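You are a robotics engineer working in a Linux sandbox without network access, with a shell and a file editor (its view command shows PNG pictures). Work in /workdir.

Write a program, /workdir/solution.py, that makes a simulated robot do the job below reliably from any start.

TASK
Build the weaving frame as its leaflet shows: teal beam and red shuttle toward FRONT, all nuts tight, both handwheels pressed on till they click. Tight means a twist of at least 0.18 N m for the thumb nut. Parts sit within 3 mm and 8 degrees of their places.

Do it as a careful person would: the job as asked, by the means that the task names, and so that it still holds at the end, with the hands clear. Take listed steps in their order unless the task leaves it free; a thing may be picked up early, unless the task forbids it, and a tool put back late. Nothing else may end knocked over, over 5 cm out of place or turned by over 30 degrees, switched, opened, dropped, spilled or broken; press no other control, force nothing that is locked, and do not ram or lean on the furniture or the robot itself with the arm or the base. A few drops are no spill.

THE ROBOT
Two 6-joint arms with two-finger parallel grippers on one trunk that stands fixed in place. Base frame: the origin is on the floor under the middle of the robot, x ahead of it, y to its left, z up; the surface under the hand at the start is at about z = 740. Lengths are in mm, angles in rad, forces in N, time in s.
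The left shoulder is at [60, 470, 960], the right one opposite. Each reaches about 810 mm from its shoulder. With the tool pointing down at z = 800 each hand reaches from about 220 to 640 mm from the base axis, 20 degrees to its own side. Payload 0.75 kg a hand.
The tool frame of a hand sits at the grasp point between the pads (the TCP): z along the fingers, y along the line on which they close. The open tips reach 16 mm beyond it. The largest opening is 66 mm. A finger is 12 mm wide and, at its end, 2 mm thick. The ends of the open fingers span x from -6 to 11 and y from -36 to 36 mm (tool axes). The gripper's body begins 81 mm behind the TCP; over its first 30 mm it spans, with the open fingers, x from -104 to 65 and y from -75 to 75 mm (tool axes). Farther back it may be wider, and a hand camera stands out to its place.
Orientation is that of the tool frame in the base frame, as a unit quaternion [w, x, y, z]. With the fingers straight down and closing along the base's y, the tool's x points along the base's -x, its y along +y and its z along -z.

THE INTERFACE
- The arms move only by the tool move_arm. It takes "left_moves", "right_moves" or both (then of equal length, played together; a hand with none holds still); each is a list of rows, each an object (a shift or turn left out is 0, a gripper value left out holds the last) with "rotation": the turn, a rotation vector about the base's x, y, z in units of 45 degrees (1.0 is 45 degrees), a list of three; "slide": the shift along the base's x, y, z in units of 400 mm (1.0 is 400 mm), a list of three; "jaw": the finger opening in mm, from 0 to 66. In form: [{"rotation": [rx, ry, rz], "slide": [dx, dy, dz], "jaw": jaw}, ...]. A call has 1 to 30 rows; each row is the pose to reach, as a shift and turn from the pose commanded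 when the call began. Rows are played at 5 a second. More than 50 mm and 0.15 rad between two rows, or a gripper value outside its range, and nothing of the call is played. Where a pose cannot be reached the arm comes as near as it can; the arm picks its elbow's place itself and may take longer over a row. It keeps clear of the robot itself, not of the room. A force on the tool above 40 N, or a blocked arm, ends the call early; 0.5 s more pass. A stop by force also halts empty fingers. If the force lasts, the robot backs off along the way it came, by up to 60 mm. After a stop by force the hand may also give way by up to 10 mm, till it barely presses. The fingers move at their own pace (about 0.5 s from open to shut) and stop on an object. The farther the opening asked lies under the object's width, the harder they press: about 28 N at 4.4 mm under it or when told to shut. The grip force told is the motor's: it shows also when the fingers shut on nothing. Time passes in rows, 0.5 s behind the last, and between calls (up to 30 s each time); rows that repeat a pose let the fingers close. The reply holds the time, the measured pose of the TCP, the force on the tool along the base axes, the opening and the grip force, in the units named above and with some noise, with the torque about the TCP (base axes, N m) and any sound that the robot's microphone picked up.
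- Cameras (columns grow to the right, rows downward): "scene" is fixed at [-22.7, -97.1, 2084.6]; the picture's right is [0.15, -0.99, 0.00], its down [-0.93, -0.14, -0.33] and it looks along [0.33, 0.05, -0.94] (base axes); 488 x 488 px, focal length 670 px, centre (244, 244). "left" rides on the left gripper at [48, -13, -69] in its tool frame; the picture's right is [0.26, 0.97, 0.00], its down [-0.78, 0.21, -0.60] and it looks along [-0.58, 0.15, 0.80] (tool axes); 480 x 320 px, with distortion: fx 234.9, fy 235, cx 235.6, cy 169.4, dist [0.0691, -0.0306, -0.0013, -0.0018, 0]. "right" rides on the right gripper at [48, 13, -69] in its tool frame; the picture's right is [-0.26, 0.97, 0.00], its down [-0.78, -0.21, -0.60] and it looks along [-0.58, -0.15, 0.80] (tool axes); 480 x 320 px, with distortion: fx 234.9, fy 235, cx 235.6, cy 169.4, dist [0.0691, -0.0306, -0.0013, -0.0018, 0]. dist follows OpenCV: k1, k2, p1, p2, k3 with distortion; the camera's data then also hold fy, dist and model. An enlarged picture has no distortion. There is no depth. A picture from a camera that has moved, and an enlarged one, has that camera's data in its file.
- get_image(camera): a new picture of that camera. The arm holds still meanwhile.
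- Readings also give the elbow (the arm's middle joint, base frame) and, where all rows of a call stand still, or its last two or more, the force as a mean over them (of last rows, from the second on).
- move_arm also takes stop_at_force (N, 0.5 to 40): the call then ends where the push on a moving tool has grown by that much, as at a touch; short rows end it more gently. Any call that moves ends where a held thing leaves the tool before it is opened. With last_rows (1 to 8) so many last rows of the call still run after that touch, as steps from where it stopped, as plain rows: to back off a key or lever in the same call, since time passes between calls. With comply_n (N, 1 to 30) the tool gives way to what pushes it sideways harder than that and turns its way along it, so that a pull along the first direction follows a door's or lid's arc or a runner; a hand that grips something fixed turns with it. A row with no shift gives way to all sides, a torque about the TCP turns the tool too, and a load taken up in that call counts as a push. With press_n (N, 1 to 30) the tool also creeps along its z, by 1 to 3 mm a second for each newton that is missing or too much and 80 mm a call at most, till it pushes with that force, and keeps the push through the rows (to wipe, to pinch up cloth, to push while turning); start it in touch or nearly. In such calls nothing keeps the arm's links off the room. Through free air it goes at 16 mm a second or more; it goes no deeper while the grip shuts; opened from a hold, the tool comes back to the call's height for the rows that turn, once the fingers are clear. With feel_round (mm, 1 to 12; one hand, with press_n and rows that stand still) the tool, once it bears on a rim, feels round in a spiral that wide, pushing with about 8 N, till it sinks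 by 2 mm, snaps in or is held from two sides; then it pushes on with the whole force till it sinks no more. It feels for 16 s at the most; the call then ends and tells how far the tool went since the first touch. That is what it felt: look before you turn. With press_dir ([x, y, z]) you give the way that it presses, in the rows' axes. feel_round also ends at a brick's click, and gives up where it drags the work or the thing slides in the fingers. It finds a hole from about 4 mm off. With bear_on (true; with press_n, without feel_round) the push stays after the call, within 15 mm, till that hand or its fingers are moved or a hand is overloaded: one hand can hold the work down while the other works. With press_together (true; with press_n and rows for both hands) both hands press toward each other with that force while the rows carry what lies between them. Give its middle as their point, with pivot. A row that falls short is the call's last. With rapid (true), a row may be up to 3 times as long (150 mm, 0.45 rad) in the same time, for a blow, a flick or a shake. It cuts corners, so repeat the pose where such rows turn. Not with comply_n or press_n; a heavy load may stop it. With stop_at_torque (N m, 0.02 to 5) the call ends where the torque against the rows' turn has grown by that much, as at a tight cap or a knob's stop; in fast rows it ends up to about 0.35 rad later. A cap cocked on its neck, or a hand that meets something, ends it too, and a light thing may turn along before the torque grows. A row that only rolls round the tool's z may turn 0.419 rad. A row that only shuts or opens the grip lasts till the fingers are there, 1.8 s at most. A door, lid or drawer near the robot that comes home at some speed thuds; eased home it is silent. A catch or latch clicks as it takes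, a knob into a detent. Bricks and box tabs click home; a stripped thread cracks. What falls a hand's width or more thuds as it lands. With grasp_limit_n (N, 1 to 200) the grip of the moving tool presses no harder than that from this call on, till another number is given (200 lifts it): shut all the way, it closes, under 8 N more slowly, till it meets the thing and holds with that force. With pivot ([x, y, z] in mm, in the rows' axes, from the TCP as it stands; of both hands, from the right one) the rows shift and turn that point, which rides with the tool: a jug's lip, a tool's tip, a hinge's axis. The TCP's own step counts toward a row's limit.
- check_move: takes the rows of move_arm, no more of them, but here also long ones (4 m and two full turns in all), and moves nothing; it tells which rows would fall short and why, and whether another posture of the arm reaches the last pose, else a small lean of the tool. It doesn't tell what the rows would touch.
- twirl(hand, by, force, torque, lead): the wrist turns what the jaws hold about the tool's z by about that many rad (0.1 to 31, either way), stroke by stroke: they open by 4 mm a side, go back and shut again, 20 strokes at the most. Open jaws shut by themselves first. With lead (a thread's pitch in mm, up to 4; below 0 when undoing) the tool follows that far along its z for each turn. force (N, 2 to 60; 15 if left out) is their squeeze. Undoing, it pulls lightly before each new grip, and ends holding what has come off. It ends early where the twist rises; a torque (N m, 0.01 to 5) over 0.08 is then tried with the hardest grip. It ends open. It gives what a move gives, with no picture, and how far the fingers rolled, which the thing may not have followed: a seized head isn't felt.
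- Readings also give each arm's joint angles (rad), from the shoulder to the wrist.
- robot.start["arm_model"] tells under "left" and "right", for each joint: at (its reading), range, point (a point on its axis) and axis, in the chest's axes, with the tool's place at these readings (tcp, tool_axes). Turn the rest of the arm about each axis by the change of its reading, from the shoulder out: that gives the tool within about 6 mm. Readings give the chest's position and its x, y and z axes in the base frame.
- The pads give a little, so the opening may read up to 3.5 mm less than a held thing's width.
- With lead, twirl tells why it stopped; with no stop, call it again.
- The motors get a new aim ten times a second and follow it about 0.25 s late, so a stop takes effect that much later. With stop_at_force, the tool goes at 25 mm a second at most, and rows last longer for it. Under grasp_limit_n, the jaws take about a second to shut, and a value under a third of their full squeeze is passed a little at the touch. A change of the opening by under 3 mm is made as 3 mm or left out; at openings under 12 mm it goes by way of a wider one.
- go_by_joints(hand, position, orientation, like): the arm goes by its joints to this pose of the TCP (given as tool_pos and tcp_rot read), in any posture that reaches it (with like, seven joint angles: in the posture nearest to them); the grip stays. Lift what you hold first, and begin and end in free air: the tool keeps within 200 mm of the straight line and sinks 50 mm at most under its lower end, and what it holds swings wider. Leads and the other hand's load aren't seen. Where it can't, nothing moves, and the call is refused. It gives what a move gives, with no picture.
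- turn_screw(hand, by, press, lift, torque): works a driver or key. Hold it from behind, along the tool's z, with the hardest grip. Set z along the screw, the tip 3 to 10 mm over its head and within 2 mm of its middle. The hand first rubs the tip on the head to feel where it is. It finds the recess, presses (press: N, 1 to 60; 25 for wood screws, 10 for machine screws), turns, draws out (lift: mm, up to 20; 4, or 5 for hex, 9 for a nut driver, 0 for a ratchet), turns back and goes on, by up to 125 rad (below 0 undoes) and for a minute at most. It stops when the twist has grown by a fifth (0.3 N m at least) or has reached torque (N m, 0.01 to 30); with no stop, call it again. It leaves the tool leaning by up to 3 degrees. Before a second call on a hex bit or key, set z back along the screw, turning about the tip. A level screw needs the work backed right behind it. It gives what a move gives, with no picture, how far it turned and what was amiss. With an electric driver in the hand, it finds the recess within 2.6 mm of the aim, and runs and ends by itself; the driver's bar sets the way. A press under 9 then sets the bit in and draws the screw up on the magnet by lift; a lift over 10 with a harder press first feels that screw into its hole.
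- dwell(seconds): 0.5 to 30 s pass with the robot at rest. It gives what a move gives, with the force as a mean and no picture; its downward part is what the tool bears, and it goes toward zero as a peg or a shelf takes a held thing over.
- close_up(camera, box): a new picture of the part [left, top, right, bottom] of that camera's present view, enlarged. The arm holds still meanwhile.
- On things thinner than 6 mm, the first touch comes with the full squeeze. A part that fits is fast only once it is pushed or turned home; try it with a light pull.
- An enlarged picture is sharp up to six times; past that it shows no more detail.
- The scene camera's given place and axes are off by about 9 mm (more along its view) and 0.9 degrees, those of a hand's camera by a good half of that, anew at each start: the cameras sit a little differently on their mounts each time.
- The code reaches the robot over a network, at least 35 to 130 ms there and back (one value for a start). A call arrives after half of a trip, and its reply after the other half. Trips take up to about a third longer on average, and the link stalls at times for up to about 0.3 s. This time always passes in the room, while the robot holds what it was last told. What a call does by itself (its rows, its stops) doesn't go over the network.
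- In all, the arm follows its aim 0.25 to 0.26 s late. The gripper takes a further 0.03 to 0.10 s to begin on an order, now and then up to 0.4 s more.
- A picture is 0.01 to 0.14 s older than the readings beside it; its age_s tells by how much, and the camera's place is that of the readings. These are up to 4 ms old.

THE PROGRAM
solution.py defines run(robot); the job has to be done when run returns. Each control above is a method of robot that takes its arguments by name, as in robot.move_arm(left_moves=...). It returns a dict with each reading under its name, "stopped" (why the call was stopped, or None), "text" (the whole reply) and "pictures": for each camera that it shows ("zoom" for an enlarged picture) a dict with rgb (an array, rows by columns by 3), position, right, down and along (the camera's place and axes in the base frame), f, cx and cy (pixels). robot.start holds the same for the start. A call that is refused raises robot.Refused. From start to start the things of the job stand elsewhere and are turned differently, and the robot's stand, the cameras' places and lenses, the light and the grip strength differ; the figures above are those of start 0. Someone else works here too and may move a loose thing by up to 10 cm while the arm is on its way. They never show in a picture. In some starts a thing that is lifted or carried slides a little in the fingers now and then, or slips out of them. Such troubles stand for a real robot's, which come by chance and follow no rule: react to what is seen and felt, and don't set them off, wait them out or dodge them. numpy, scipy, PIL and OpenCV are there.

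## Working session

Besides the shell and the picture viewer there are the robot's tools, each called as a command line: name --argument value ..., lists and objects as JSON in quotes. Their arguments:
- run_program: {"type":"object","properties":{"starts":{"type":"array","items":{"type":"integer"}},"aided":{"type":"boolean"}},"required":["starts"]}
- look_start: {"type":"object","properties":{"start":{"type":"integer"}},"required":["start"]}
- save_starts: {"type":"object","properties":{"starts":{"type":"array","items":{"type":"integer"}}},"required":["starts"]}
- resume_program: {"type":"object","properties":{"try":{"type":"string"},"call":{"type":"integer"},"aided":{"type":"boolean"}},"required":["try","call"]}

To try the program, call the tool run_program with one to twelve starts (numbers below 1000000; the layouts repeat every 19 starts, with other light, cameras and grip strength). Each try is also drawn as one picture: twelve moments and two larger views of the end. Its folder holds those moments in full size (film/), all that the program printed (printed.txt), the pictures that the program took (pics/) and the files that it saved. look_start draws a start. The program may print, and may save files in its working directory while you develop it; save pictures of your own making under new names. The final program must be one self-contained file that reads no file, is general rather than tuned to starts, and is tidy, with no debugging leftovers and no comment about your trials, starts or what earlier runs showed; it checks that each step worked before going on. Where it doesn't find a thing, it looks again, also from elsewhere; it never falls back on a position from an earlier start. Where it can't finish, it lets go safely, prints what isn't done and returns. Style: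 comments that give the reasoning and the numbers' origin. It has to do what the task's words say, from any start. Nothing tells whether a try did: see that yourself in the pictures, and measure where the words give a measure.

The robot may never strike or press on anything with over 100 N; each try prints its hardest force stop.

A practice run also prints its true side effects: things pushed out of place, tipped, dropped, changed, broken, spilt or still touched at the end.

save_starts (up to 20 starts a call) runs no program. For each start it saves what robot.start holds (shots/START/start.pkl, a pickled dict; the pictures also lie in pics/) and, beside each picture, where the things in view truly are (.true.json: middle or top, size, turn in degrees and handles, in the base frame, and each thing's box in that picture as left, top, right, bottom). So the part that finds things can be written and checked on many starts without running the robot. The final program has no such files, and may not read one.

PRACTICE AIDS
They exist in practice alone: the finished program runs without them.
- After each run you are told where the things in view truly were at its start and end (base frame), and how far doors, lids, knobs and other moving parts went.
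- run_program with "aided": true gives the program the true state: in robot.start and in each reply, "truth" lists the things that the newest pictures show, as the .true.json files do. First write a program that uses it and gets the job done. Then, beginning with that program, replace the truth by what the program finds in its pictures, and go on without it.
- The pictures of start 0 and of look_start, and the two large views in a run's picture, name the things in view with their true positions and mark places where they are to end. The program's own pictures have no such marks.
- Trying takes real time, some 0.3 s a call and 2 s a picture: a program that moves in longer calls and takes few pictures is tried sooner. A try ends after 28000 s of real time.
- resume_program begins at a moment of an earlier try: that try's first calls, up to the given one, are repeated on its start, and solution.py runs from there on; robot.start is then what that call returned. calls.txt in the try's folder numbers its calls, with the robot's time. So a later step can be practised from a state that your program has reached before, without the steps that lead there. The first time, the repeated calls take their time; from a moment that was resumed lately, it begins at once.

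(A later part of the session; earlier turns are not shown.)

```bash
cd /workdir; cat src/f_room.py src/g_search.py
```

```text
# ======================================================================================
# Keeping clear: a height map of all that stands about, and points that outline a hand.
# ======================================================================================

def skin(solid, spacing):
    """Points all over a convex solid's edges and on lines between its corners."""
    corners = solid.corners
    pairs = solid.ends if len(corners) > 12 else itertools.combinations(corners, 2)
    points = np.concatenate([np.linspace(a, b, 2 + int(np.linalg.norm(b - a) / spacing))
                             for a, b in pairs])
    points = points[(points @ solid.normals.T - solid.offsets).max(1) > -0.5]
    _, first = np.unique(np.rint(points / (0.6 * spacing)), axis=0, return_index=True)
    return np.r_[corners, points[first]] if len(corners) <= 12 else points[first]


def skin_of(solids, spacing):
    return np.concatenate([skin(solid, spacing) for solid in solids])


# The gripper behind the fingers: rail and motor, an idle camera on a bracket, the camera in
# use (13 mm to either side) and the wrist, in the tool frame.
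BODY = Shape([box(both(32), both(75), (-112, -81), "finger"),
              box(both(32), both(40), (-205, -112), "finger"),
              box((-116, -32), both(24), (-145, -95), "finger"),
              box((32, 67), both(32), (-95, -66), "finger")])
BODY_SKIN = skin_of(BODY.solids, 16)
FINGER_SKIN = np.r_[skin(Solid(FINGER, "finger"), 5), skin(Solid(KNUCKLE, "finger"), 10),
                    skin(box(both(20), (4, 30), (-81, -56), "finger"), 14)]
SKINS = {name: skin_of([s for s in shape.solids if s.material != MATERIALS.index("hole")], 8)
         for name, shape in SHAPES.items() if name not in ("mat", "table")}


def finger_points(*openings):
    return np.concatenate([(FINGER_SKIN + (0, opening / 2, 0)) * (1, side, 1)
                           for opening in openings for side in (-1, 1)])


LEAFLET, PLATE_FRONT = 205.0, 182.0  # x on the mat, and ahead of the robot with 30 mm to spare
CUPBOARD = (-60.0, -470.0)  # the near corner of its tall part, with 30 mm to spare


class Heights:
    """The highest point of anything over each 1.5 mm cell, spread by a few margins."""

    CELL, LOW, SIZE = 1.5, np.array([-330.0, -540.0]), (500, 800)

    def __init__(self, stand, placed):
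        """stand: the robot's pose. placed: (shape, pose) pairs."""
        x, y = np.meshgrid(*[low + np.arange(n) * self.CELL
                             for low, n in zip(self.LOW, self.SIZE)], indexing="ij")
        # The leaflet leans back from 30 mm behind the mat; a cloth lies off its left end.
        self.top = np.where(np.abs(y) < 235, np.clip(1.35 * (x - LEAFLET), TABLE_Z, 260), TABLE_Z)
        self.top = np.maximum(self.top, np.clip(y - 430, TABLE_Z, 45)).astype(np.float32)
        # A cupboard stands by the table's right end, and the arms' plate before its front.
        self.top[y < CUPBOARD[1]] = 60
        ahead = (x - stand[0, 3]) * stand[0, 0] + (y - stand[1, 3]) * stand[1, 0]
        self.top[(y < CUPBOARD[1]) & (x > CUPBOARD[0]) & (ahead > 335)] = 2000
        self.top[ahead < PLATE_FRONT] = 82
        for shape, T in placed:
            for solid in shape.solids:
                self._add(carry(T, solid.corners))
        self.spread = {}

    def _add(self, corners):
        cells = (corners[:, 1::-1] - self.LOW[::-1]) / self.CELL
        low = np.maximum(np.floor(cells.min(0)).astype(int) - 1, 0)
        high = np.maximum(np.ceil(cells.max(0)).astype(int) + 2, 0)
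        patch = self.top[low[1]:high[1], low[0]:high[0]]
        if patch.size:
            mask = np.zeros(patch.shape, np.uint8)
            hull = cv2.convexHull(np.rint((cells - low) * 16).astype(np.int32))
            cv2.fillConvexPoly(mask, hull, 1, cv2.LINE_8, 4)
            np.maximum(patch, corners[:, 2].max(), out=patch, where=mask > 0)

    def ceiling(self, margin):
        if margin not in self.spread:
            size = 2 * int(margin / self.CELL) + 1
            disc = cv2.getStructuringElement(cv2.MORPH_ELLIPSE, (size, size))
            self.spread[margin] = cv2.dilate(self.top, disc) + margin / 2
        return self.spread[margin]

    def under(self, points, margin):
        cells = np.rint((points[..., :2] - self.LOW) / self.CELL).astype(int)
        return self.ceiling(margin)[cells[..., 0].clip(0, self.SIZE[0] - 1),
                                    cells[..., 1].clip(0, self.SIZE[1] - 1)]

    def clear(self, poses, points, margin):
        """Whether the points, riding with each of these poses, stay that far off."""
        clear = np.ones(len(poses), bool)
        # Every fifth point weeds out most poses at a fifth of the cost.
        for some in (points[::5], points):
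            T = poses[clear]
            moved = some @ T[:, :3, :3].swapaxes(1, 2) + T[:, None, :3, 3]
            clear[clear] = (moved[..., 2] >= self.under(moved, margin)).all(1)
        return clear

# ======================================================================================
# Searching the pictures for a part: its colour tells where to try, its edges decide.
# ======================================================================================

UPRIGHT, ON_SIDE, ON_OTHER_SIDE, UPSIDE_DOWN = (spin(EX, a * np.pi / 2) for a in (0, 1, -1, 2))
FLAT_DOWN = [UPRIGHT, spin(EY, np.pi / 2), spin(EY, -np.pi / 2)]
# For each kind: how many there are, the colour to look for, and the ways it can lie.
KINDS = {
    "base": (1, "board", [UPRIGHT]),
    "side": (2, "wood", [UPRIGHT, ON_SIDE]),
    "teal beam": (1, "teal", [UPRIGHT]),
    "cream beam": (1, "cream", [UPRIGHT]),
    "heddle": (1, "wood", FLAT_DOWN[:2]),
    "shuttle": (1, "red", FLAT_DOWN[:2]),
    "shed stick": (1, "walnut", FLAT_DOWN[:2]),
    "wheel": (2, "black", [UPRIGHT, ON_SIDE, ON_OTHER_SIDE]),
    "nut": (4, "brass", [UPRIGHT, UPSIDE_DOWN, ON_SIDE]),
    "cap": (4, "walnut", [UPRIGHT, ON_SIDE, ON_OTHER_SIDE, UPSIDE_DOWN]),
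}
# The places that the mat's rack and cradles have for parts; they are tried first.
HOLDERS = {"shuttle": [(-75, -245, 16.7)], "shed stick": [(-28, -245, 16.6)],
           "teal beam": [(27, -245, 22)], "cream beam": [(93, -245, 22)],
           "heddle": [(148, -245, 12.6)], "wheel": [(-134, -150, 23.4), (-134, -220, 23.4)]}
HALF_TURN = spin(EZ, np.pi)
MAT_TOP = Shape([box(both(MAT_HALF[0] - 6), both(MAT_HALF[1] - 6), (-1, 0), "mat")])


def doubt_of(across, up, tilt, yaw):
    """A pose's covariance from its spreads in mm and degrees."""
    return np.diag(np.array([across, across, up, tilt * DEG, tilt * DEG, yaw * DEG]) ** 2)


def covered(view, stage):
    """The pixels that these things take up, and a little more."""
    mask = np.zeros(view.rgb.shape[:2], np.uint8)
    for thing, T in stage:
        for solid in thing.shape.solids[thing.name in ("mat", "table"):]:
            corners = carry(T, solid.corners)
            if view.depth(corners).min() < 20:
                corners = carry(T, np.linspace(*solid.ends.swapaxes(0, 1), 30).reshape(-1, 3))
            corners = corners[view.depth(corners) >= 20]
            if len(corners):
                pixels = np.rint(view.project(corners)).astype(np.int32)
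                cv2.fillConvexPoly(mask, cv2.convexHull(pixels), 1)
    return cv2.dilate(mask, np.ones((3, 3))) > 0


def looks_like(view, material):
    """For each pixel, from 0 to 1, whether it has that material's colour."""
    k = MATERIALS.index(material)
    rgb = cv2.GaussianBlur(view.rgb, (0, 0), 0.8)
    tone, table = chroma(rgb), CHROMAS[MATERIALS.index("table")]
    off = np.linalg.norm(tone - CHROMAS[k], axis=2) / TONE_SPREAD[k]
    if material == "walnut":  # the table is as dark where it is shaded, but yellower
        off += 6 * ((tone - CHROMAS[k]) @ unit(table - CHROMAS[k]) / 0.27 - 0.15).clip(0)
    # Brightness counts against the mat's: shade takes much away, a gleam adds little.
    light = np.log(rgb.mean(2) + LOG_FLOOR) - BRIGHTNESS[k]
    if view.blue.mean() > 0.02:
        light -= np.log(np.median(rgb[view.blue].mean(1)) + LOG_FLOOR) - BRIGHTNESS[0]
    off = np.hypot(off, np.maximum(light - 0.25, -0.7 - light).clip(0) / 0.12)
    return (1 / (1 + (off / 2) ** 4) * ~view.blue).astype(np.float32)


def lay(name, T, heights):
    """The part at that place, tipped and lowered till it lies as low as it can."""
    shape = SHAPES[name]
    T, middle = T @ pose(shape.middle), shape.middle
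    tips = np.arange(-27, 28, 3) * DEG if name == "cap" else [0]
    trials = np.array([nudge(T, np.r_[0, 0, 0, a, b, 0]) @ pose(-middle)
                       for a, b in itertools.product(tips, repeat=2)])
    points = SKINS[name] @ trials[:, :3, :3].swapaxes(1, 2) + trials[:, None, :3, 3]
    lifts = (heights.under(points, 0.0) - points[..., 2]).max(1)
    tipped = np.linalg.norm(gap(trials, T)[:, 3:], axis=1)
    best = np.argmin(lifts + 4 * tipped)
    return shift(z=lifts[best]) @ trials[best]


def likely_places(name, views, things, heights, count):
    """Poses at which the part would account for colour not accounted for."""
    _, material, rests = KINDS[name]
    shape, cell = SHAPES[name], 3.0
    # The yellow cloth, off the mat's left end, would pass for brass.
    low, high = (-220.0, -400.0), (220.0, 400.0 if name == "nut" else 460.0)
    votes = []
    for view in views:
        taken = covered(view, view.stage(things))
        # Over the mat, anything that is not blue is worth a try; beside it, all is pale wood.
        over_mat = covered(view, [(Thing("mat's top", MAT_TOP), pose())]) & ~view.blue
        telling = np.where(over_mat | (material not in ("wood", "board")), 2, 1)
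        vote = np.maximum(telling * looks_like(view, material) - 1, 1.4 * over_mat - 1)
        votes.append(np.dstack([vote * ~taken, ~taken]))
    coloured = np.concatenate([s.corners for s in shape.solids
                               if s.material == MATERIALS.index(material)])
    places = []
    for rest, ground in itertools.product(rests, (4, TABLE_Z + 2) if name == "cap" else (2,)):
        corners = carry(rest, coloured - shape.middle)
        level = (corners[:, 2].max() + corners[:, 2].min()) / 2 - carry(
            rest, shape.corners - shape.middle)[:, 2].min()
        total = 0
        for view, vote in zip(views, votes):
            laid, seen = from_above(view, level + ground, low, high, cell, vote.astype(np.float32))
            total = total + laid * seen[..., None]
        evidence = (total[..., 0] / (total[..., 1] + 0.7)).astype(np.float32)
        size = int(np.abs(corners).max() * 1.5 / cell) + 5
        scores, yaws = [], np.arange(0, 180, np.clip(400 / shape.radius, 4, 15)) * DEG
        for yaw in yaws:
            inside = np.zeros((2 * size + 1,) * 2, np.uint8)
            cells = carry(spin(EZ, yaw), corners)[:, 1::-1] / cell + size
            cv2.fillConvexPoly(inside, cv2.convexHull(np.rint(cells).astype(np.int32)), 1)
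            around = cv2.dilate(inside, np.ones((9, 9))) - cv2.dilate(inside, np.ones((3, 3)))
            kernel = inside / inside.sum() - 0.5 * around / around.sum()
            scores.append(cv2.filter2D(evidence, -1, kernel.astype(np.float32)))
        best, yaw_at = np.max(scores, 0), yaws[np.argmax(scores, 0)]
        for _ in range(count):
            i, j = np.unravel_index(best.argmax(), best.shape)
            if best[i, j] < 0.3:
                break
            for half in (pose(), HALF_TURN):
                T = flat(*(low + cell * np.array([i, j])), 0, yaw_at[i, j]) @ half @ rest
                places.append(lay(name, T @ pose(-shape.middle), heights))
            cv2.circle(best, (int(j), int(i)), int(min(shape.radius, 35) / cell), -9, -1)
    return places


def best_views(thing, T, views, things, count):
    """The views that show most of a thing at that pose, the nearer the better."""
    points = carry(T, SKINS[thing.name][::1 + len(SKINS[thing.name]) // 60])
    worth = np.zeros(len(views))
    for k, view in enumerate(views):
        depth = view.depth(points)
        inside = view.holds(view.project(points), 3) & (depth > 20)
        if inside.any():
            stage = [(t, P) for t, P in view.stage(things) if t is not thing]
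            met = cast(stage, view.T[:3, 3], view.rays(view.project(points[inside])))[0]
            worth[k] = (met > depth[inside] - 3).sum() / len(points) / np.median(depth[inside])
    return [views[k] for k in np.argsort(-worth)[:count] if worth[k] > 0.25 * worth.max()]


def try_at(thing, T, views, things, rough=1.0, riders=()):
    """Fits a part from a rough pose, with the (thing, pose on it) pairs that ride on it.
    Returns how well the edges show, and the pose."""
    views = best_views(thing, T, views, things, 4)
    if not views:
        return 0.0, T
    loose = thing.name == "cap"
    spread = doubt_of(5 * rough, 4 if loose else 1.5, 12 if loose else 1.5, 8 * rough)
    turns = np.linspace(-1, 1, 7) * rough * 8 / thing.shape.radius
    middle = carry(T, thing.shape.middle) - T[:3, 3]
    search = np.array([np.r_[(x, y, 0) - np.cross(EZ * yaw, middle), 0, 0, yaw] for x, y, yaw in
                       itertools.product(*[np.linspace(-8, 8, 9) * rough] * 2, turns)])
    group, poses = zip((thing, T), *[(rider, T @ on) for rider, on in riders])
    poses, _, merit = fit(group, views, things, spread, (10 * rough, 4.0, 2.5, 1.5), poses, search)
    return merit, poses[0]


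ENOUGH = 0.5  # the agreement from which a part counts as seen; wrong poses reach about 0.4
SURE = 0.75  # from here on, a fit needs no second thoughts


# How a fit may have gone wrong, as moves in the part's own frame. Along a side the slots repeat.
# A cap is nearly a plain block, and may lie on its back or lean on something.
MISTAKES = {"side": [shift(x) for x in range(-60, 61, 15)],
            "cap": [shift(z=CAP_HEIGHT / 2) @ spin(EX, (half + lean) * DEG) @ shift(z=-CAP_HEIGHT / 2)
                    for half in (0, 180) for lean in (-25, 0, 25)]}


def apart(shape, A, B):
    """How far any corner of a shape's box moves from one pose to the other."""
    corners = list(itertools.product(*zip(shape.low, shape.high)))
    return np.linalg.norm(carry(A, corners) - carry(B, corners), axis=1).max()


def overlaps(thing, other):
    """Whether a good part of one thing would lie inside the other."""
    points = carry(inverse(other.T) @ thing.T, 0.7 * SKINS[thing.name] + 0.3 * thing.shape.middle)
    inside = [(points @ solid.normals.T < solid.offsets).all(1) for solid in other.shape.solids]
    return np.any(inside, 0).mean() > 0.3


def search(missing, haunts, views, things, stand, enough):
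    """Gives poses to as many of these parts, all of one kind, as the views show. Returns
    the places where something like them shows, but not well enough."""
    name, found, hints = missing[0].name, [], []
    probe = Thing(name, SHAPES[name])
    for rough in (0, 1, 2):
        known, places = [t for t in things if t not in missing] + found, haunts
        if rough:
            heights = Heights(stand, [(t.shape, t.T) for t in known if t.holder is None])
            places = likely_places(name, views, known, heights, len(missing) - len(found) + rough)
        if rough == 2 and name == "cap":  # a gleam may leave too little colour to tell its heading
            spots = {tuple(np.rint(T[:2, 3] / 20)): T[:2, 3] for T in np.reshape(places, (-1, 4, 4))[::-1] @ pose(probe.shape.middle)}
            places = [lay(name, flat(*spot, 0, yaw * DEG) @ pose(-probe.shape.middle), heights)
                      for spot in spots.values() for yaw in range(0, 360, 36)]
        tries = sorted((try_at(probe, T, views, known, max(rough, 1)) for T in places), key=lambda pair: -pair[0])
        # A second go, from where the first ended, catches parts that were only half met.
        again = []
        for merit, T in tries:
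            if 0.3 < merit < (0.95 if name == "cap" else SURE) and all(apart(probe.shape, T, P) > 4 for P in again):
                again.append(T)
        tries += [try_at(probe, T @ mistake, views, known)
                  for T in again[:12] for mistake in MISTAKES.get(name, [pose()])]
        for merit, probe.T in sorted(tries, key=lambda pair: -pair[0]):
            if merit < ENOUGH or len(found) == len(missing):
                break
            if any(overlaps(probe, t) for t in known + found if t.name not in ("mat", "table", "base")):
                continue
            if rough and merit < enough:
                hints.append(probe.middle)
            else:
                found.append(missing[len(found)])
                found[-1].T = probe.T
                log('found', name, merit, probe.middle.round(1), probe.T[:3, 2], round(yaw_of(probe.T) / DEG))  #DEV
        if len(found) == len(missing):
            return []
    return hints
```

```bash
cd /workdir; cat src/i_bench.py src/j_grasps.py
```

```text
# ======================================================================================
# The bench: what is known of the room, getting about in it, and looking at things.
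# ======================================================================================

DOWN = spin(EY, np.pi)  # the tool pointing down, its camera on the robot's side
REST = np.array([0.7, -0.62, 2.2, 0.0, 1.56, 0.7])  # folded beside the mat, hand high
MAT_OVER_FLOOR = 749.0  # the table's 740 and the mat's 9; the calibration refines it


class Bench:
    def __init__(self, robot):
        self.robot = robot
        self.arms = [Arm(robot, name) for name in ("left", "right")]
        self.arms[0].other, self.arms[1].other = self.arms[::-1]
        self.fixtures = [Thing(name, SHAPES[name], pose()) for name in ("mat", "table")]
        self.parts = [Thing(name, SHAPES[name]) for name, kind in KINDS.items()
                      for _ in range(kind[0])]
        self.base, self.surveyed = self.parts[0], False
        self.failures = 0  # each one changes what is tried next

    @property
    def things(self):
        return self.fixtures + [part for part in self.parts if part.T is not None]

    def heights(self, without=(), more=()):
        placed = [(t.shape, t.T) for t in self.things
                  if t.holder is None and t not in without and t.name != "table"]
        if any(part.T is None for part in self.parts):  # then keep over the tallest of them
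            placed.append((Shape([box(both(260), both(430), (0, 95), "wood")]), pose()))
        return Heights(self.arms[0].model.stand(), placed + list(more))

    def route(self, arm, goal):
        """Joint knots to the goal that keep clear, by way of raised poses if need be."""
        points, heights = arm.outline(), self.heights()

        def raised(q, lift):
            T = arm.model.tool(q)
            inward = unit((arm.model.stand() @ links(arm.side, q)[0] - T)[:3, 3] * (1, 1, 0))
            poses = np.array([pose(EZ * lift + inward * pull) @ T for pull in (0, 20, 50, 90)])
            able = np.flatnonzero(arm.reaches(poses) > 0)
            return [arm.model.joints(poses[able[0]])] if lift and len(able) else []

        lifts = sorted(itertools.product((0, 25, 50, 90, 140), repeat=2), key=sum)
        for margin, (first, last) in itertools.product((12.0, 6.0), lifts):
            knots = [arm.q] + raised(arm.q, first) + raised(goal, last) + [goal]
            path = np.concatenate([np.linspace(a, b, 2 + int(np.abs(b - a).max() / 0.015))
                                   for a, b in zip(knots, knots[1:])])
            poses, spare = arm.model.tool(path), arm.spare(path)
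            # The ends may be tighter than the way between them, and straight up is always out.
            gone, left = gap(poses[0], poses), gap(poses, poses[-1])
            starting, ending = (np.linalg.norm(way[:, :3], axis=1) < 2 * margin for way in (gone, left))
            starting |= ((np.linalg.norm(gone[:, :2], axis=1) < margin) & (gone[:, 2] > 0)
                         & (np.linalg.norm(gone[:, 3:], axis=1) < 3 * DEG))
            if (spare.min() >= min(spare[0] - 0.01, max(spare[-1], -0.04) - 0.01, 0)
                    and heights.clear(poses[~starting & ~ending], points, margin).all()
                    and heights.clear(poses[ending | starting & (first == 0)], points, 0.8).all()):
                hands, arms = arm.off_other(poses, points), arm.off_other_arm(path) - 80
                if all(room.min() >= min(room[0] - 3, 2 * margin) for room in (hands, arms)):
                    return knots[1:]
        raise Trouble(f"no free way for the {arm.name} arm", arm.load)

    def travel(self, arm, goal, jaw=None, alone=True):
        """Takes an arm to these joint readings through free air. Unless both are to work
        together, the other one first goes to its rest."""
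        if alone:
            try:
                self.rest(arm.other)
            except Trouble:  # this one may be in its way
                self.rest(arm)
                self.rest(arm.other)
        knots = self.route(arm, goal)
        arm.bias = pose()
        reply = arm.follow(arm.paced(knots, 36 if arm.load is None else 26), jaw)
        far, turned = size_of(gap(arm.tool, arm.model.tool(goal)))
        if reply["stopped"] or far > 20 or turned > 6:
            log('travel', arm.q - goal)  #DEV
            raise Trouble(f"the {arm.name} arm was held up on its way")

    def rest(self, arm):
        if np.abs(arm.q - REST).max() > 0.1:
            self.travel(arm, REST, alone=False)

    def outlooks(self, arm, target, distance):
        """The joint readings and tool poses that show a point ahead of the fingers, with the
        heading and the two leans of each, and how steeply it looks down."""
        mount = arm.model.mount()
        spot = carry(mount, unit(np.array([0, -0.36, 1])) * distance)  # clear of the fingers
        out = unit((target - arm.shoulder) * (1, 1, 0))
        choices = np.array(list(itertools.product(
            range(-180, 180, 15), range(-30, 61, 10), range(-30, 31, 15)))) * DEG
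        tilts = Rotation.from_rotvec(choices[:, 1:2] * np.cross(out, EZ) + choices[:, 2:] * out)
        poses = hinge(2, choices[:, 0]) @ DOWN
        poses[:, :3, :3] = tilts.as_matrix() @ poses[:, :3, :3]
        poses[:, :3, 3] = target - poses[:, :3, :3] @ spot
        steepness = -unit(target - (poses @ mount)[:, :3, 3])[:, 2]
        good = (arm.reaches(poses) > 0.02) & (steepness > 0.45)
        return arm.model.joints(poses)[good], poses[good], choices[good], steepness[good]

    def viewpoints(self, arm, target, distance, heading=None, lean=(0, 0)):
        """Joint readings that show a point, best first."""
        q, poses, choices, steepness = self.outlooks(arm, target, distance)
        cost = np.linalg.norm(choices[:, 1:] - np.array(lean) * DEG, axis=1) + 3 * (1 - steepness)
        cost += (0.15 * np.abs(q - arm.q).max(1) if heading is None
                 else 0.7 * np.abs(wrap(choices[:, 0] - heading * DEG)))
        good = np.argsort(cost)[:120]
        return q[good[self.heights().clear(poses[good], arm.outline(), 12.0)]]

    def view_of(self, arm, target, distance, heading=None, lean=(0, 0)):
        """Goes and looks at a point. Returns None if this arm cannot get it in view."""
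        for farther in (1.0, 1.25, 1.6):
            goals = self.viewpoints(arm, np.array(target, float), distance * farther, heading, lean)
            if len(goals):
                self.travel(arm, goals[0], WIDEST if arm.load is None else None)
                return arm.look()
        return None

    def calibrate(self, arm):
        """Finds the camera's seat and the arm's errors. Returns views of its half of the mat."""
        side = arm.side
        # The first view takes in a corner of the mat, which tells the bold squares apart.
        corner, distance = np.array([-120, side * 290.0, 0]), 290 - 25 * (self.failures % 4)
        self.travel(arm, self.viewpoints(arm, corner, distance, (0, 25, -25)[self.failures % 3])[0])
        shots = []
        for opening in (22.0, 42.0, WIDEST):
            arm.grip(opening)
            shots.append((arm.shoot(), arm.opening))
        arm.model.first_mount, agrees = find_mount(side, shots)
        log('mount', arm.name, gap(nominal_mount(side), arm.model.first_mount) * [1, 1, 1, 1e3, 1e3, 1e3], agrees)  #DEV
        if not arm.look(shots[-1][0]).placed:
            for distance, heading in ((220, 0), (200, 30), (240, -30), (170, 0)):
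                view = self.view_of(arm, (-125, side * 305, 0), distance, side * heading)
                if view is not None and view.placed:
                    break
            else:
                raise Trouble(f"the {arm.name} hand's camera does not make out the mat's grid")
        # Headings and leans differ, so that each joint's error shows.
        views = [self.view_of(arm, (x, side * y, 0), 250, side * heading, (ahead, side * aside))
                 for x, y, heading, ahead, aside in (
                     (-110, 200, 0, 0, 0), (-70, 320, 60, -10, 15), (70, 320, 15, 0, -15),
                     (90, 200, -30, 10, 0), (0, 200, -75, 20, 15), (-120, 50, -30, 10, -15),
                     (60, 30, 0, 20, 0))]
        views = [view for view in views if view is not None]
        if sum(view.placed for view in views) < 4:
            raise Trouble(f"the {arm.name} hand's views of the mat do not agree")
        return views

    def unfold(self):
        """From wherever they start, both arms go outward, level or rising, to their rests."""
        paths = [arm.paced(arm.straight(arm.model.tool(REST)), 36) for arm in self.arms]
        count = max(len(path) for path in paths)
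        rows = {arm.name + "_moves": arm.rows(arm.aims(np.r_[path, [REST] * count][:count])[0], WIDEST)
                for arm, path in zip(self.arms, paths)}
        self.arms[0].note(self.robot.move_arm(**rows))

    def nearest_arms(self, point):
        """The arms, the nearer one first; but one with a load comes last."""
        return sorted(self.arms, key=lambda arm: (arm.load is not None, np.linalg.norm(arm.shoulder - point)))

    def look_at(self, point, distance, heading=None):
        for arm in self.nearest_arms(point):
            view = self.view_of(arm, point, distance, heading)
            if view is not None:
                return view
        return None

    def side_views(self, arm, part, T, more=(), shunned=()):
        """The joint readings and tool poses from which an arm's camera sees the face of a long
        part at pose T, best first, and their costs. more: what else may hide it."""
        half = (part.shape.high - part.shape.low) / 2
        along = np.eye(3)[half.argmax()]
        target, points = carry(T, part.shape.middle), carry(T, SKINS[part.name][::5])
        q, poses = (np.concatenate(v) for v in zip(*[self.outlooks(arm, target, far)[:2]
                                                     for far in (190, 230, 280)]))
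        mount = arm.model.mount()
        cameras = (poses @ mount)[:, :3, 3]
        sight = unit(target - cameras)
        cost = (np.linalg.norm(target - cameras, axis=1) / 150 + 0.15 * np.abs(q - arm.q).max(1)
                + 4 * np.linalg.norm(np.abs(sight @ T[:3, :3]) - np.where(along, 0.3, 0.67), axis=1))
        for view in shunned:
            cost += 1.5 * (sight @ unit(target - view.T[:3, 3]) > np.cos(25 * DEG))
        # Both ends should be in the picture, and clear of the fingers.
        ends = carry(T, part.shape.middle + np.outer(both(0.95), half * along))
        ends = inverse(poses @ mount) @ np.r_[ends.T, [[1, 1]]]
        ends = (ends[:, :3] / ends[:, 2:3]).swapaxes(1, 2).reshape(-1, 3)
        lost = cast([(Thing("fingers", fingers_shape(WIDEST)), inverse(mount))], np.zeros(3), ends)[1] != UNKNOWN
        cost += (lost | (np.abs(ends[:, :2]) > (0.95, 0.66)).any(1)).reshape(-1, 2).sum(1)
        stage = [(t, t.T) for t in self.things if t in self.parts and t is not part and t.holder is None]
        cells = np.rint(6 * sight) @ (400, 20, 1)
        for cell in np.unique(cells):
            camera = cameras[cells == cell].mean(0)
            met = cast(stage + list(more), camera, unit(points - camera))[0]
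            cost[cells == cell] += 6 * np.mean(met < np.linalg.norm(points - camera, axis=1) - 4)
        best = np.argsort(cost)[:900]
        best = best[self.heights().clear(poses[best], arm.outline(), 12.0)]
        return q[best], poses[best], cost[best]

    def look_across(self, part, shunned):
        """A view of a long part from the side, by a free hand, and from elsewhere than before."""
        offers = [(cost[0], arm, q[0]) for arm in self.arms if arm.load is None
                  for q, _, cost in [self.side_views(arm, part, part.T, (), shunned)] if len(q)]
        if not offers:
            return None
        _, arm, q = min(offers, key=lambda offer: offer[0])
        self.travel(arm, q, WIDEST)
        return arm.look()

    def haunts(self, name):
        """The poses at which a part is looked for first."""
        return [pose(place) for place in HOLDERS.get(name, ())]

    def find_all(self, parts, views, near=None):
        """Finds the parts whose places are unknown. While some stay missing, it goes and
        looks at doubtful matches and where the views show least, first round the place where
        they last were. With more views, it is content with weaker matches."""
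        spots = np.array(list(itertools.product(range(-180, 181, 30), range(-360, 421, 30), [0.0])))
        wanted = np.ones(len(spots))
        if near is not None:
            wanted += 8 * (np.linalg.norm((spots - near)[:, :2], axis=1) < 130)
        close = np.linalg.norm(spots[:, None] - spots, axis=2) < 75
        views, counted, studied = list(views), 0, []
        caps = [part for part in parts if part.name == "cap" and part.T is None]
        for round_ in range(18):
            hints = []
            for name in KINDS:
                missing = [part for part in parts if part.name == name and part.T is None]
                if missing and views:
                    hints += search(missing, self.haunts(name), views, self.things, self.arms[0].model.stand(),
                                    max(0.7 - 0.05 * round_, ENOUGH))
            if all(part.T is not None for part in parts):
                # Seen from above only, a cap's height and which way up it lies are in doubt.
                fresh = [cap for cap in caps if all(np.linalg.norm(cap.middle - place) > 25 for place in studied)]
                if not fresh:
                    return
                for cap in fresh:
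                    studied.append(cap.middle)
                    first = [view for view in [self.look_across(cap, ())] if view]
                    views += first + [view for view in [self.look_across(cap, first)] if view]
                for cap in fresh:
                    cap.T = None
                continue
            for view in views[counted:]:
                depth, pixels = view.depth(spots), view.project(spots)
                met = cast(view.stage(self.things), view.T[:3, 3], view.rays(pixels))[0]
                wanted[view.holds(pixels, 15) & (met > depth - 25) & (depth < 380)] *= 0.3
            counted = len(views)
            spot = np.argmax(close @ wanted)
            target = hints[0] if hints and round_ % 2 == 0 else spots[spot]
            wanted[np.linalg.norm(spots - target, axis=1) < 75] *= 0.5
            view = self.look_at(target, 230, (0, 50, -50)[round_ % 3])
            views += [view] * (view is not None)
        raise Trouble("not to be found: " + ", ".join(part.name for part in parts if part.T is None))

    def survey(self):
        """Finds the mat, calibrates both arms and finds all parts, each time from the start."""
        for arm in self.arms:
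            self.rest(arm)
        pictures = [reply["pictures"]["scene"] for reply in (self.robot.start, self.robot.get_image(camera="scene"))]
        mat = find_mat(pictures, MAT_OVER_FLOOR)
        log('mat', mat[:3, 3], yaw_of(mat) / DEG)  #DEV
        if mat is None:
            raise Trouble("the mat is not to be found")
        for arm in self.arms:
            arm.model, arm.bias = Calibration(arm.side, inverse(mat)), pose()
        for part in self.parts:
            part.T = None
        self.find_all(self.parts, [view for arm in self.arms for view in self.calibrate(arm)])
        self.surveyed = True

# ======================================================================================
# The ways to hold each part, and which of them an arm can use at a given place.
# ======================================================================================

PINCH = np.array([3.4, 0.0, 13.0])  # between the fingertips, 3 mm short of their ends
HOVER = 45.0  # so far off a grasp, the fingers are clear of the part
ALL_ROUND = range(-165, 181, 15)
ASLANT = (-55, -45, -30, -15, 0, 15, 30, 45, 55)
# How far each finger opens beyond the part, the margin that it then keeps from other things,
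# and the cost of that. Costs count in about a half of what it takes to move a part once.
PLAYS = [(9.0, 3.5, 0.0), (6.0, 2.0, 0.3), (4.0, 2.0, 0.6), (3.0, 0.8, 1.2)]


def grasps_at(point, closing, width, leans, deeper=0.0, cost=0.0):
    """Tool poses that pinch a part at a point, leaning about the closing line by so many
    degrees, with the camera on either side. Round parts are taken deeper in the fingers."""
    for lean, flip in itertools.product(leans, (1, -1)):
        pointing = turn(closing * lean * DEG) @ (EY if closing[2] else -EZ)
        axes = np.c_[np.cross(flip * closing, pointing), flip * closing, pointing]
        yield pose(point - axes @ (PINCH - EZ * deeper), axes), width, cost


class Grasps:
    def __init__(self, name, axis, folds, *families):
        """The part looks the same after each of so many turns about the axis: its twins."""
        self.twins = np.array([spin(axis, 2 * np.pi * k / folds) for k in range(folds)])
        # The gripper's body must keep off the part itself, too.
        kept = [grasp for grasp in itertools.chain(*families) if all(
            (carry(grasp[0], BODY_SKIN) @ s.normals.T - s.offsets).max(1).min() > 6
            for s in SHAPES[name].solids)]
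        self.poses, self.widths, self.costs = (np.array(column) for column in zip(*kept))

    def nearest(self, tool, number):
        """The number and twin of the grasp that comes nearest to a tool pose in the part's
        frame. The present number stands unless another is clearly nearer."""
        pinches = (self.twins @ self.poses[:, None] @ pose(PINCH)).reshape(-1, 4, 4)
        off = np.linalg.norm(gap(pinches, tool @ pose(PINCH)) * (1, 1, 1, 60, 60, 60), axis=1)
        off = off.reshape(len(self.poses), -1)
        off[number] -= 4
        number, twin = np.unravel_index(off.argmin(), off.shape)
        return number, self.twins[twin]


def beam_grasps(name):
    return Grasps(name, EY, 36, *[grasps_at((0, y, 0), EX, 29, ASLANT[1:-1], 5, abs(y) / 60)
                                  for y in (-25, 0, 25)])


def slat_grasps(name, z, width):
    return Grasps(name, EZ, 2, *[grasps_at((0, y, z), EX, width, ASLANT, 0, abs(y) / 80)
                                 for y in (-40, -20, 0, 20, 40)])


# For turning, a nut lies along the wrist's last joint, in the middle of the pads: near their
# edge it is squeezed out as the twist grows.
NUT_TWIRL = shift(3, 0, 21.5) @ DOWN
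# A side is held by one of the posts between its slots.
POSTS = [(-46.5, 0.5), (-15.5, 0.0), (15.5, 0.0), (46.5, 0.5)]
GRASPS = {
    "side": Grasps("side", EZ, 2, *[grasps_at((x, 0, 33), EY, 20, ASLANT, 0, cost)
                                    for x, cost in POSTS]),
    "teal beam": beam_grasps("teal beam"),
    "cream beam": beam_grasps("cream beam"),
    # Held by its ends, a cap can be rolled upright; from its back, only if it is taken high.
    "cap": Grasps("cap", EZ, 1, grasps_at((14, 0, 6.5), EY, 20, ALL_ROUND),
                  grasps_at((15, 0, 6.5), EX, 56, ALL_ROUND, 0, 0.4),
                  grasps_at((15, 0, 3.5), EX, 56, (-142, -135, -128, 128, 135, 142), 0, 0.4),
                  grasps_at((8, 0, 6), EZ, 12, ALL_ROUND, 0, 0.4),
                  # At the end of the reach, the leaning fingers get at its nearer upper edge.
                  *[grasps_at((x, 0, 9), closing, width, (-46, -38, 38, 46), 0, 1.5)
                    for x, closing, width in ((4, EY, 20), (26, EY, 20), (15, EX, 56))]),
    "nut": Grasps("nut", EZ, 12, grasps_at((0, 0, 9), EY, 25.5, ALL_ROUND, 2.5),
                  [(NUT_TWIRL, 25.5, 0.0)]),
    "wheel": Grasps("wheel", EY, 72, grasps_at((0, -1, -2), EX, 39.8, range(-90, 91, 15))),
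    "heddle": slat_grasps("heddle", 70, 8),
    "shed stick": slat_grasps("shed stick", 21, 6),
    "shuttle": slat_grasps("shuttle", 22, 6),
}


def backed_off(tools, distance):
    """Tool poses moved off their grasps, as steeply upward as the fingers' faces allow."""
    closing, moved = tools[..., :3, 1], tools.copy()
    moved[..., :3, 3] += distance * unit(EZ - closing * closing[..., 2:])
    return moved


def strain(arm, tools):
    """The cost of these tool poses for the arm, regardless of what stands about. It grows
    with the tool's lean, the camera's, and toward the limits of the joints."""
    q = arm.model.joints(np.array([tools, backed_off(tools, HOVER)]))
    # A nearly stretched arm steers poorly; keeping the elbow bent costs only 8 mm of reach.
    spare = np.minimum(np.minimum(arm.spare(q[0]), arm.spare(q[1])), q[..., 2].min(0) - 0.6)
    steep = -tools[:, 2, 2]
    sight = -tools[:, 2, :3] @ unit(PINCH - arm.model.mount()[:3, 3])
    cost = 1.5 * (1 - steep) + 1.2 * (1 - sight) + 1.2 * np.clip(1 - spare / 0.25, 0, 1) ** 2
    return np.where(spare > 0.01, cost, np.inf)


def squeeze(tools, width, heights):
    """The cost of fitting the hand in at these poses, and the opening to come in with."""
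    cost, opening = np.full(len(tools), np.inf), np.zeros(len(tools))
    left = np.flatnonzero(heights.clear(tools, BODY_SKIN, 6.0))
    for play, margin, price in PLAYS:
        wide = min(width + 2 * play, WIDEST)
        fits = heights.clear(tools[left], finger_points(wide), margin)
        cost[left[fits]], opening[left[fits]] = price, wide
        left = left[~fits]
    return cost, opening


def bearable(arm, tools, heights):
    """The plan's margins are there to take up what a load lies off its intended grasp.
    Whether these true tool poses stay within them."""
    return (arm.reaches(tools) > -0.03) & heights.clear(tools, BODY_SKIN, 0.8)


def holds(arm, name, stances, heights, wanted=True):
    """The cost of holding a part at each stance, by each grasp, as each of its twins.
    Without an arm, only the hand is considered."""
    grasps = GRASPS[name]
    tools = np.array(stances)[:, None, None] @ (grasps.twins @ grasps.poses[:, None])
    # The tool leans by 57 degrees at the most, and its closing line by 33.
    able = (tools[..., 2, 2] < -0.55) & (np.abs(tools[..., 2, 1]) < 0.55)
    able &= np.asarray(wanted)[..., None]
    cost = np.where(able, grasps.costs[:, None], np.inf)
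    if arm is not None and able.any():
        cost[able] += strain(arm, tools[able])
    for width in set(grasps.widths):
        some = np.isfinite(cost) & (grasps.widths == width)[:, None]
        cost[some] += squeeze(tools[some], width, heights)[0]
    return cost


# ======================================================================================
# The leaflet's steps, and planning how a part gets to its seat.
# ======================================================================================

AXLE_Z = BOARD + SLOTS[2][2] + 6  # a beam's stubs, 12 mm thick, lie on the floors of their slots
SIDE_TOP = BOARD + SIDE_HEIGHT
WHEEL_Y = -89.0
APPROACH = 24.0  # a wheel starts so far short of its seat; its bore meets the stub at 12.5
CORNERS = list(itertools.product(both(STUD_X), both(STUD_Y)))
STEPS = [
    [("side", shift(0, y, BOARD)) for y in both(STUD_Y)],
    [("teal beam", shift(-BEAM_X, 0, AXLE_Z)), ("cream beam", shift(BEAM_X, 0, AXLE_Z))],
    [("cap", flat(x, y, SIDE_TOP, np.pi * (x > 0))) for x, y in CORNERS],
    [("nut", shift(x, y, SIDE_TOP + CAP_HEIGHT)) for x, y in CORNERS],
    [("wheel", shift(x, WHEEL_Y, AXLE_Z)) for x in both(BEAM_X)],
    [("heddle", shift(z=BOARD + SLOTS[0][2]))],
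    [("shuttle", shift(-STICK_X, 0, BOARD + SLOTS[1][2])),
     ("shed stick", shift(STICK_X, 0, BOARD + SLOTS[1][2]))],
]
# How far above their seats parts are planned to be let go. A nut slips on its stud's tip by
# some 2.5 mm before the thread takes. The sticks are put right down, but there a finger that
# opens leans on the heddle, which the plan would not allow.
LET_GO = {"shuttle": 7.0, "shed stick": 7.0, "nut": 6.5}
# How a part can be set down on the mat for a while, and at what cost.
PARKING = {
    "side": [(UPRIGHT, 0)],
    "cap": [(UPRIGHT, 0), (ON_SIDE, 0.3), (ON_OTHER_SIDE, 0.3), (UPSIDE_DOWN, 0.3)],
    "nut": [(UPRIGHT, 0), (ON_SIDE, 2)],
    "wheel": [(ON_SIDE, 0.5), (ON_OTHER_SIDE, 0.5)],
}
MOVE_COST = 2.0


class Seat:
    def __init__(self, step, name, T):
        self.step, self.name, self.T = step, name, T
        self.part, self.tried = None, False
        self.done = False  # a nut has to be tight as well

    @property
    def last_held(self):
        """The part's pose when the hand lets go, in the base's frame."""
        return shift(z=LET_GO.get(self.name, 0)) @ self.T

    @property
    def grasps(self):
        """Which grasps will do: a nut is turned about the tool's own axis, and a wheel is
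        pushed from behind."""
        poses = GRASPS[self.name].poses
        if self.name == "nut":
            return np.arange(len(poses)) == len(poses) - 1
        return (poses[:, 1, 2] > 0.2) | (self.name != "wheel")


class Move:
    """One arm takes a part by a grasp and sets it down at a goal: a seat or a parking place."""

    def __init__(self, cost, arm, part, number, twin, goal, seat):
        self.cost, self.arm, self.part, self.goal, self.seat = cost, arm, part, goal, seat
        grasps, self.number = GRASPS[part.name], number
        self.grasp, self.width = grasps.poses[number], grasps.widths[number]
        self.twin = grasps.twins[twin]


def parking_places(name, heights, base, rng, count):
    """Random free places on the mat, and on the base's board if its pose is given, and what it
    costs to use each."""
    # Beams and slats can only go back to their holders; a wheel may, if a cradle is empty.
    places = [pose(place) for place in HOLDERS.get(name, ())
              if name != "wheel" or heights.under(np.array([place]), 1.0)[0] < 20]
    costs = [1.0 if name == "wheel" else 4.0] * len(places)
    grounds = [(pose(), MAT_HALF, 1.0)] + ([] if base is None else [(base @ shift(z=BOARD), 45, 0.3)])
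    for (rest, cost), (ground, half, share) in itertools.product(PARKING.get(name, ()), grounds):
        rest = rest @ pose(-SHAPES[name].middle)
        rest[2, 3] -= carry(rest, SHAPES[name].corners)[:, 2].min()
        poses = hinge(2, rng.uniform(-np.pi, np.pi, 12 * count))
        poses[:, :2, 3] = rng.uniform(-1, 1, (len(poses), 2)) * half
        poses = ground @ poses @ rest
        spots = SKINS[name] @ poses[:, :3, :3].swapaxes(1, 2) + poses[:, None, :3, 3]
        free = heights.under(spots, 12.0) < ground[2, 3] + 7.5
        free &= (np.abs(spots[..., :2]) < MAT_HALF - 8).all(2)
        chosen = poses[free.all(1)][:int(share * count / (1 + 2 * cost))]
        places += list(chosen)
        costs += [cost] * len(chosen)
    return places, np.array(costs, float)


def holds_as_it_lies(arm, part, stances, heights, wanted):
    """As holds, but a part that is in that hand counts as it truly lies there."""
    cost = holds(arm, part.name, stances, heights, wanted)
    if part.holder is arm:
        tools = (np.array(stances)[:, None] @ GRASPS[part.name].twins @ inverse(part.T)).reshape(-1, 4, 4)
        cost[:, part.grasp][~bearable(arm, tools, heights).reshape(len(stances), -1)] = np.inf
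    return cost


def plan_move(bench, part, seats, places=(), prices=()):
    """The first move on the cheapest way of a part to one of the seats, by way of these
    parking places if that helps. With no seats, the way ends at a parking place."""
    heights, name = bench.heights([part]), part.name
    stances = [bench.base.T @ seat.last_held for seat in seats] + list(places)
    numbers = np.arange(len(GRASPS[name].poses))
    taking, setting = [], []  # by arm, grasp and twin; by arm, stance and grasp
    for arm in bench.arms:
        cost = holds(arm, name, [part.world], heights, arm.load is None and part.holder is None)[0]
        if part.holder is arm:
            cost[part.grasp] = 0
        taking.append(cost + [[bench.grudges[part, arm, number]] for number in numbers])
        # A relay may go on by any grasp; otherwise only those count that can be had now.
        wanted = np.array([seat.grasps for seat in seats] + [numbers >= 0] * len(places))
        if not (len(seats) and len(places)):
            wanted &= np.isfinite(cost).any(1)
        cost = holds_as_it_lies(arm, part, stances, heights, wanted)
        if name == "wheel" and seats:
            before = [bench.base.T @ shift(y=-APPROACH) @ seat.T for seat in seats]
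            cost[:len(seats)] = np.maximum(
                cost[:len(seats)], holds_as_it_lies(arm, part, before, heights, wanted[:len(seats)]))
        setting.append(cost.min(2))
    taking, setting = np.array(taking), np.array(setting)
    for k, seat in enumerate(seats):
        setting[:, k] += [[bench.hindrance(arm, seat)] for arm in bench.arms]
    prices = np.r_[np.zeros(len(seats)), prices]
    to_go = np.where(np.arange(len(stances)) < (len(seats) or len(stances)), 0, np.inf)
    for _ in range(4):
        onward = (setting + (to_go + prices)[:, None]).min(1) + MOVE_COST
        to_go = np.minimum(to_go, (setting + onward[:, None]).min((0, 2)))
    arriving = setting + (to_go + prices)[:, None] + MOVE_COST
    total = taking + arriving.min(1)[..., None]
    a, number, twin = np.unravel_index(total.argmin(), total.shape)
    k = arriving[a, :, number].argmin()
    return Move(total.min(), bench.arms[a], part, number, twin, stances[k],
                seats[k] if k < len(seats) else None)
```

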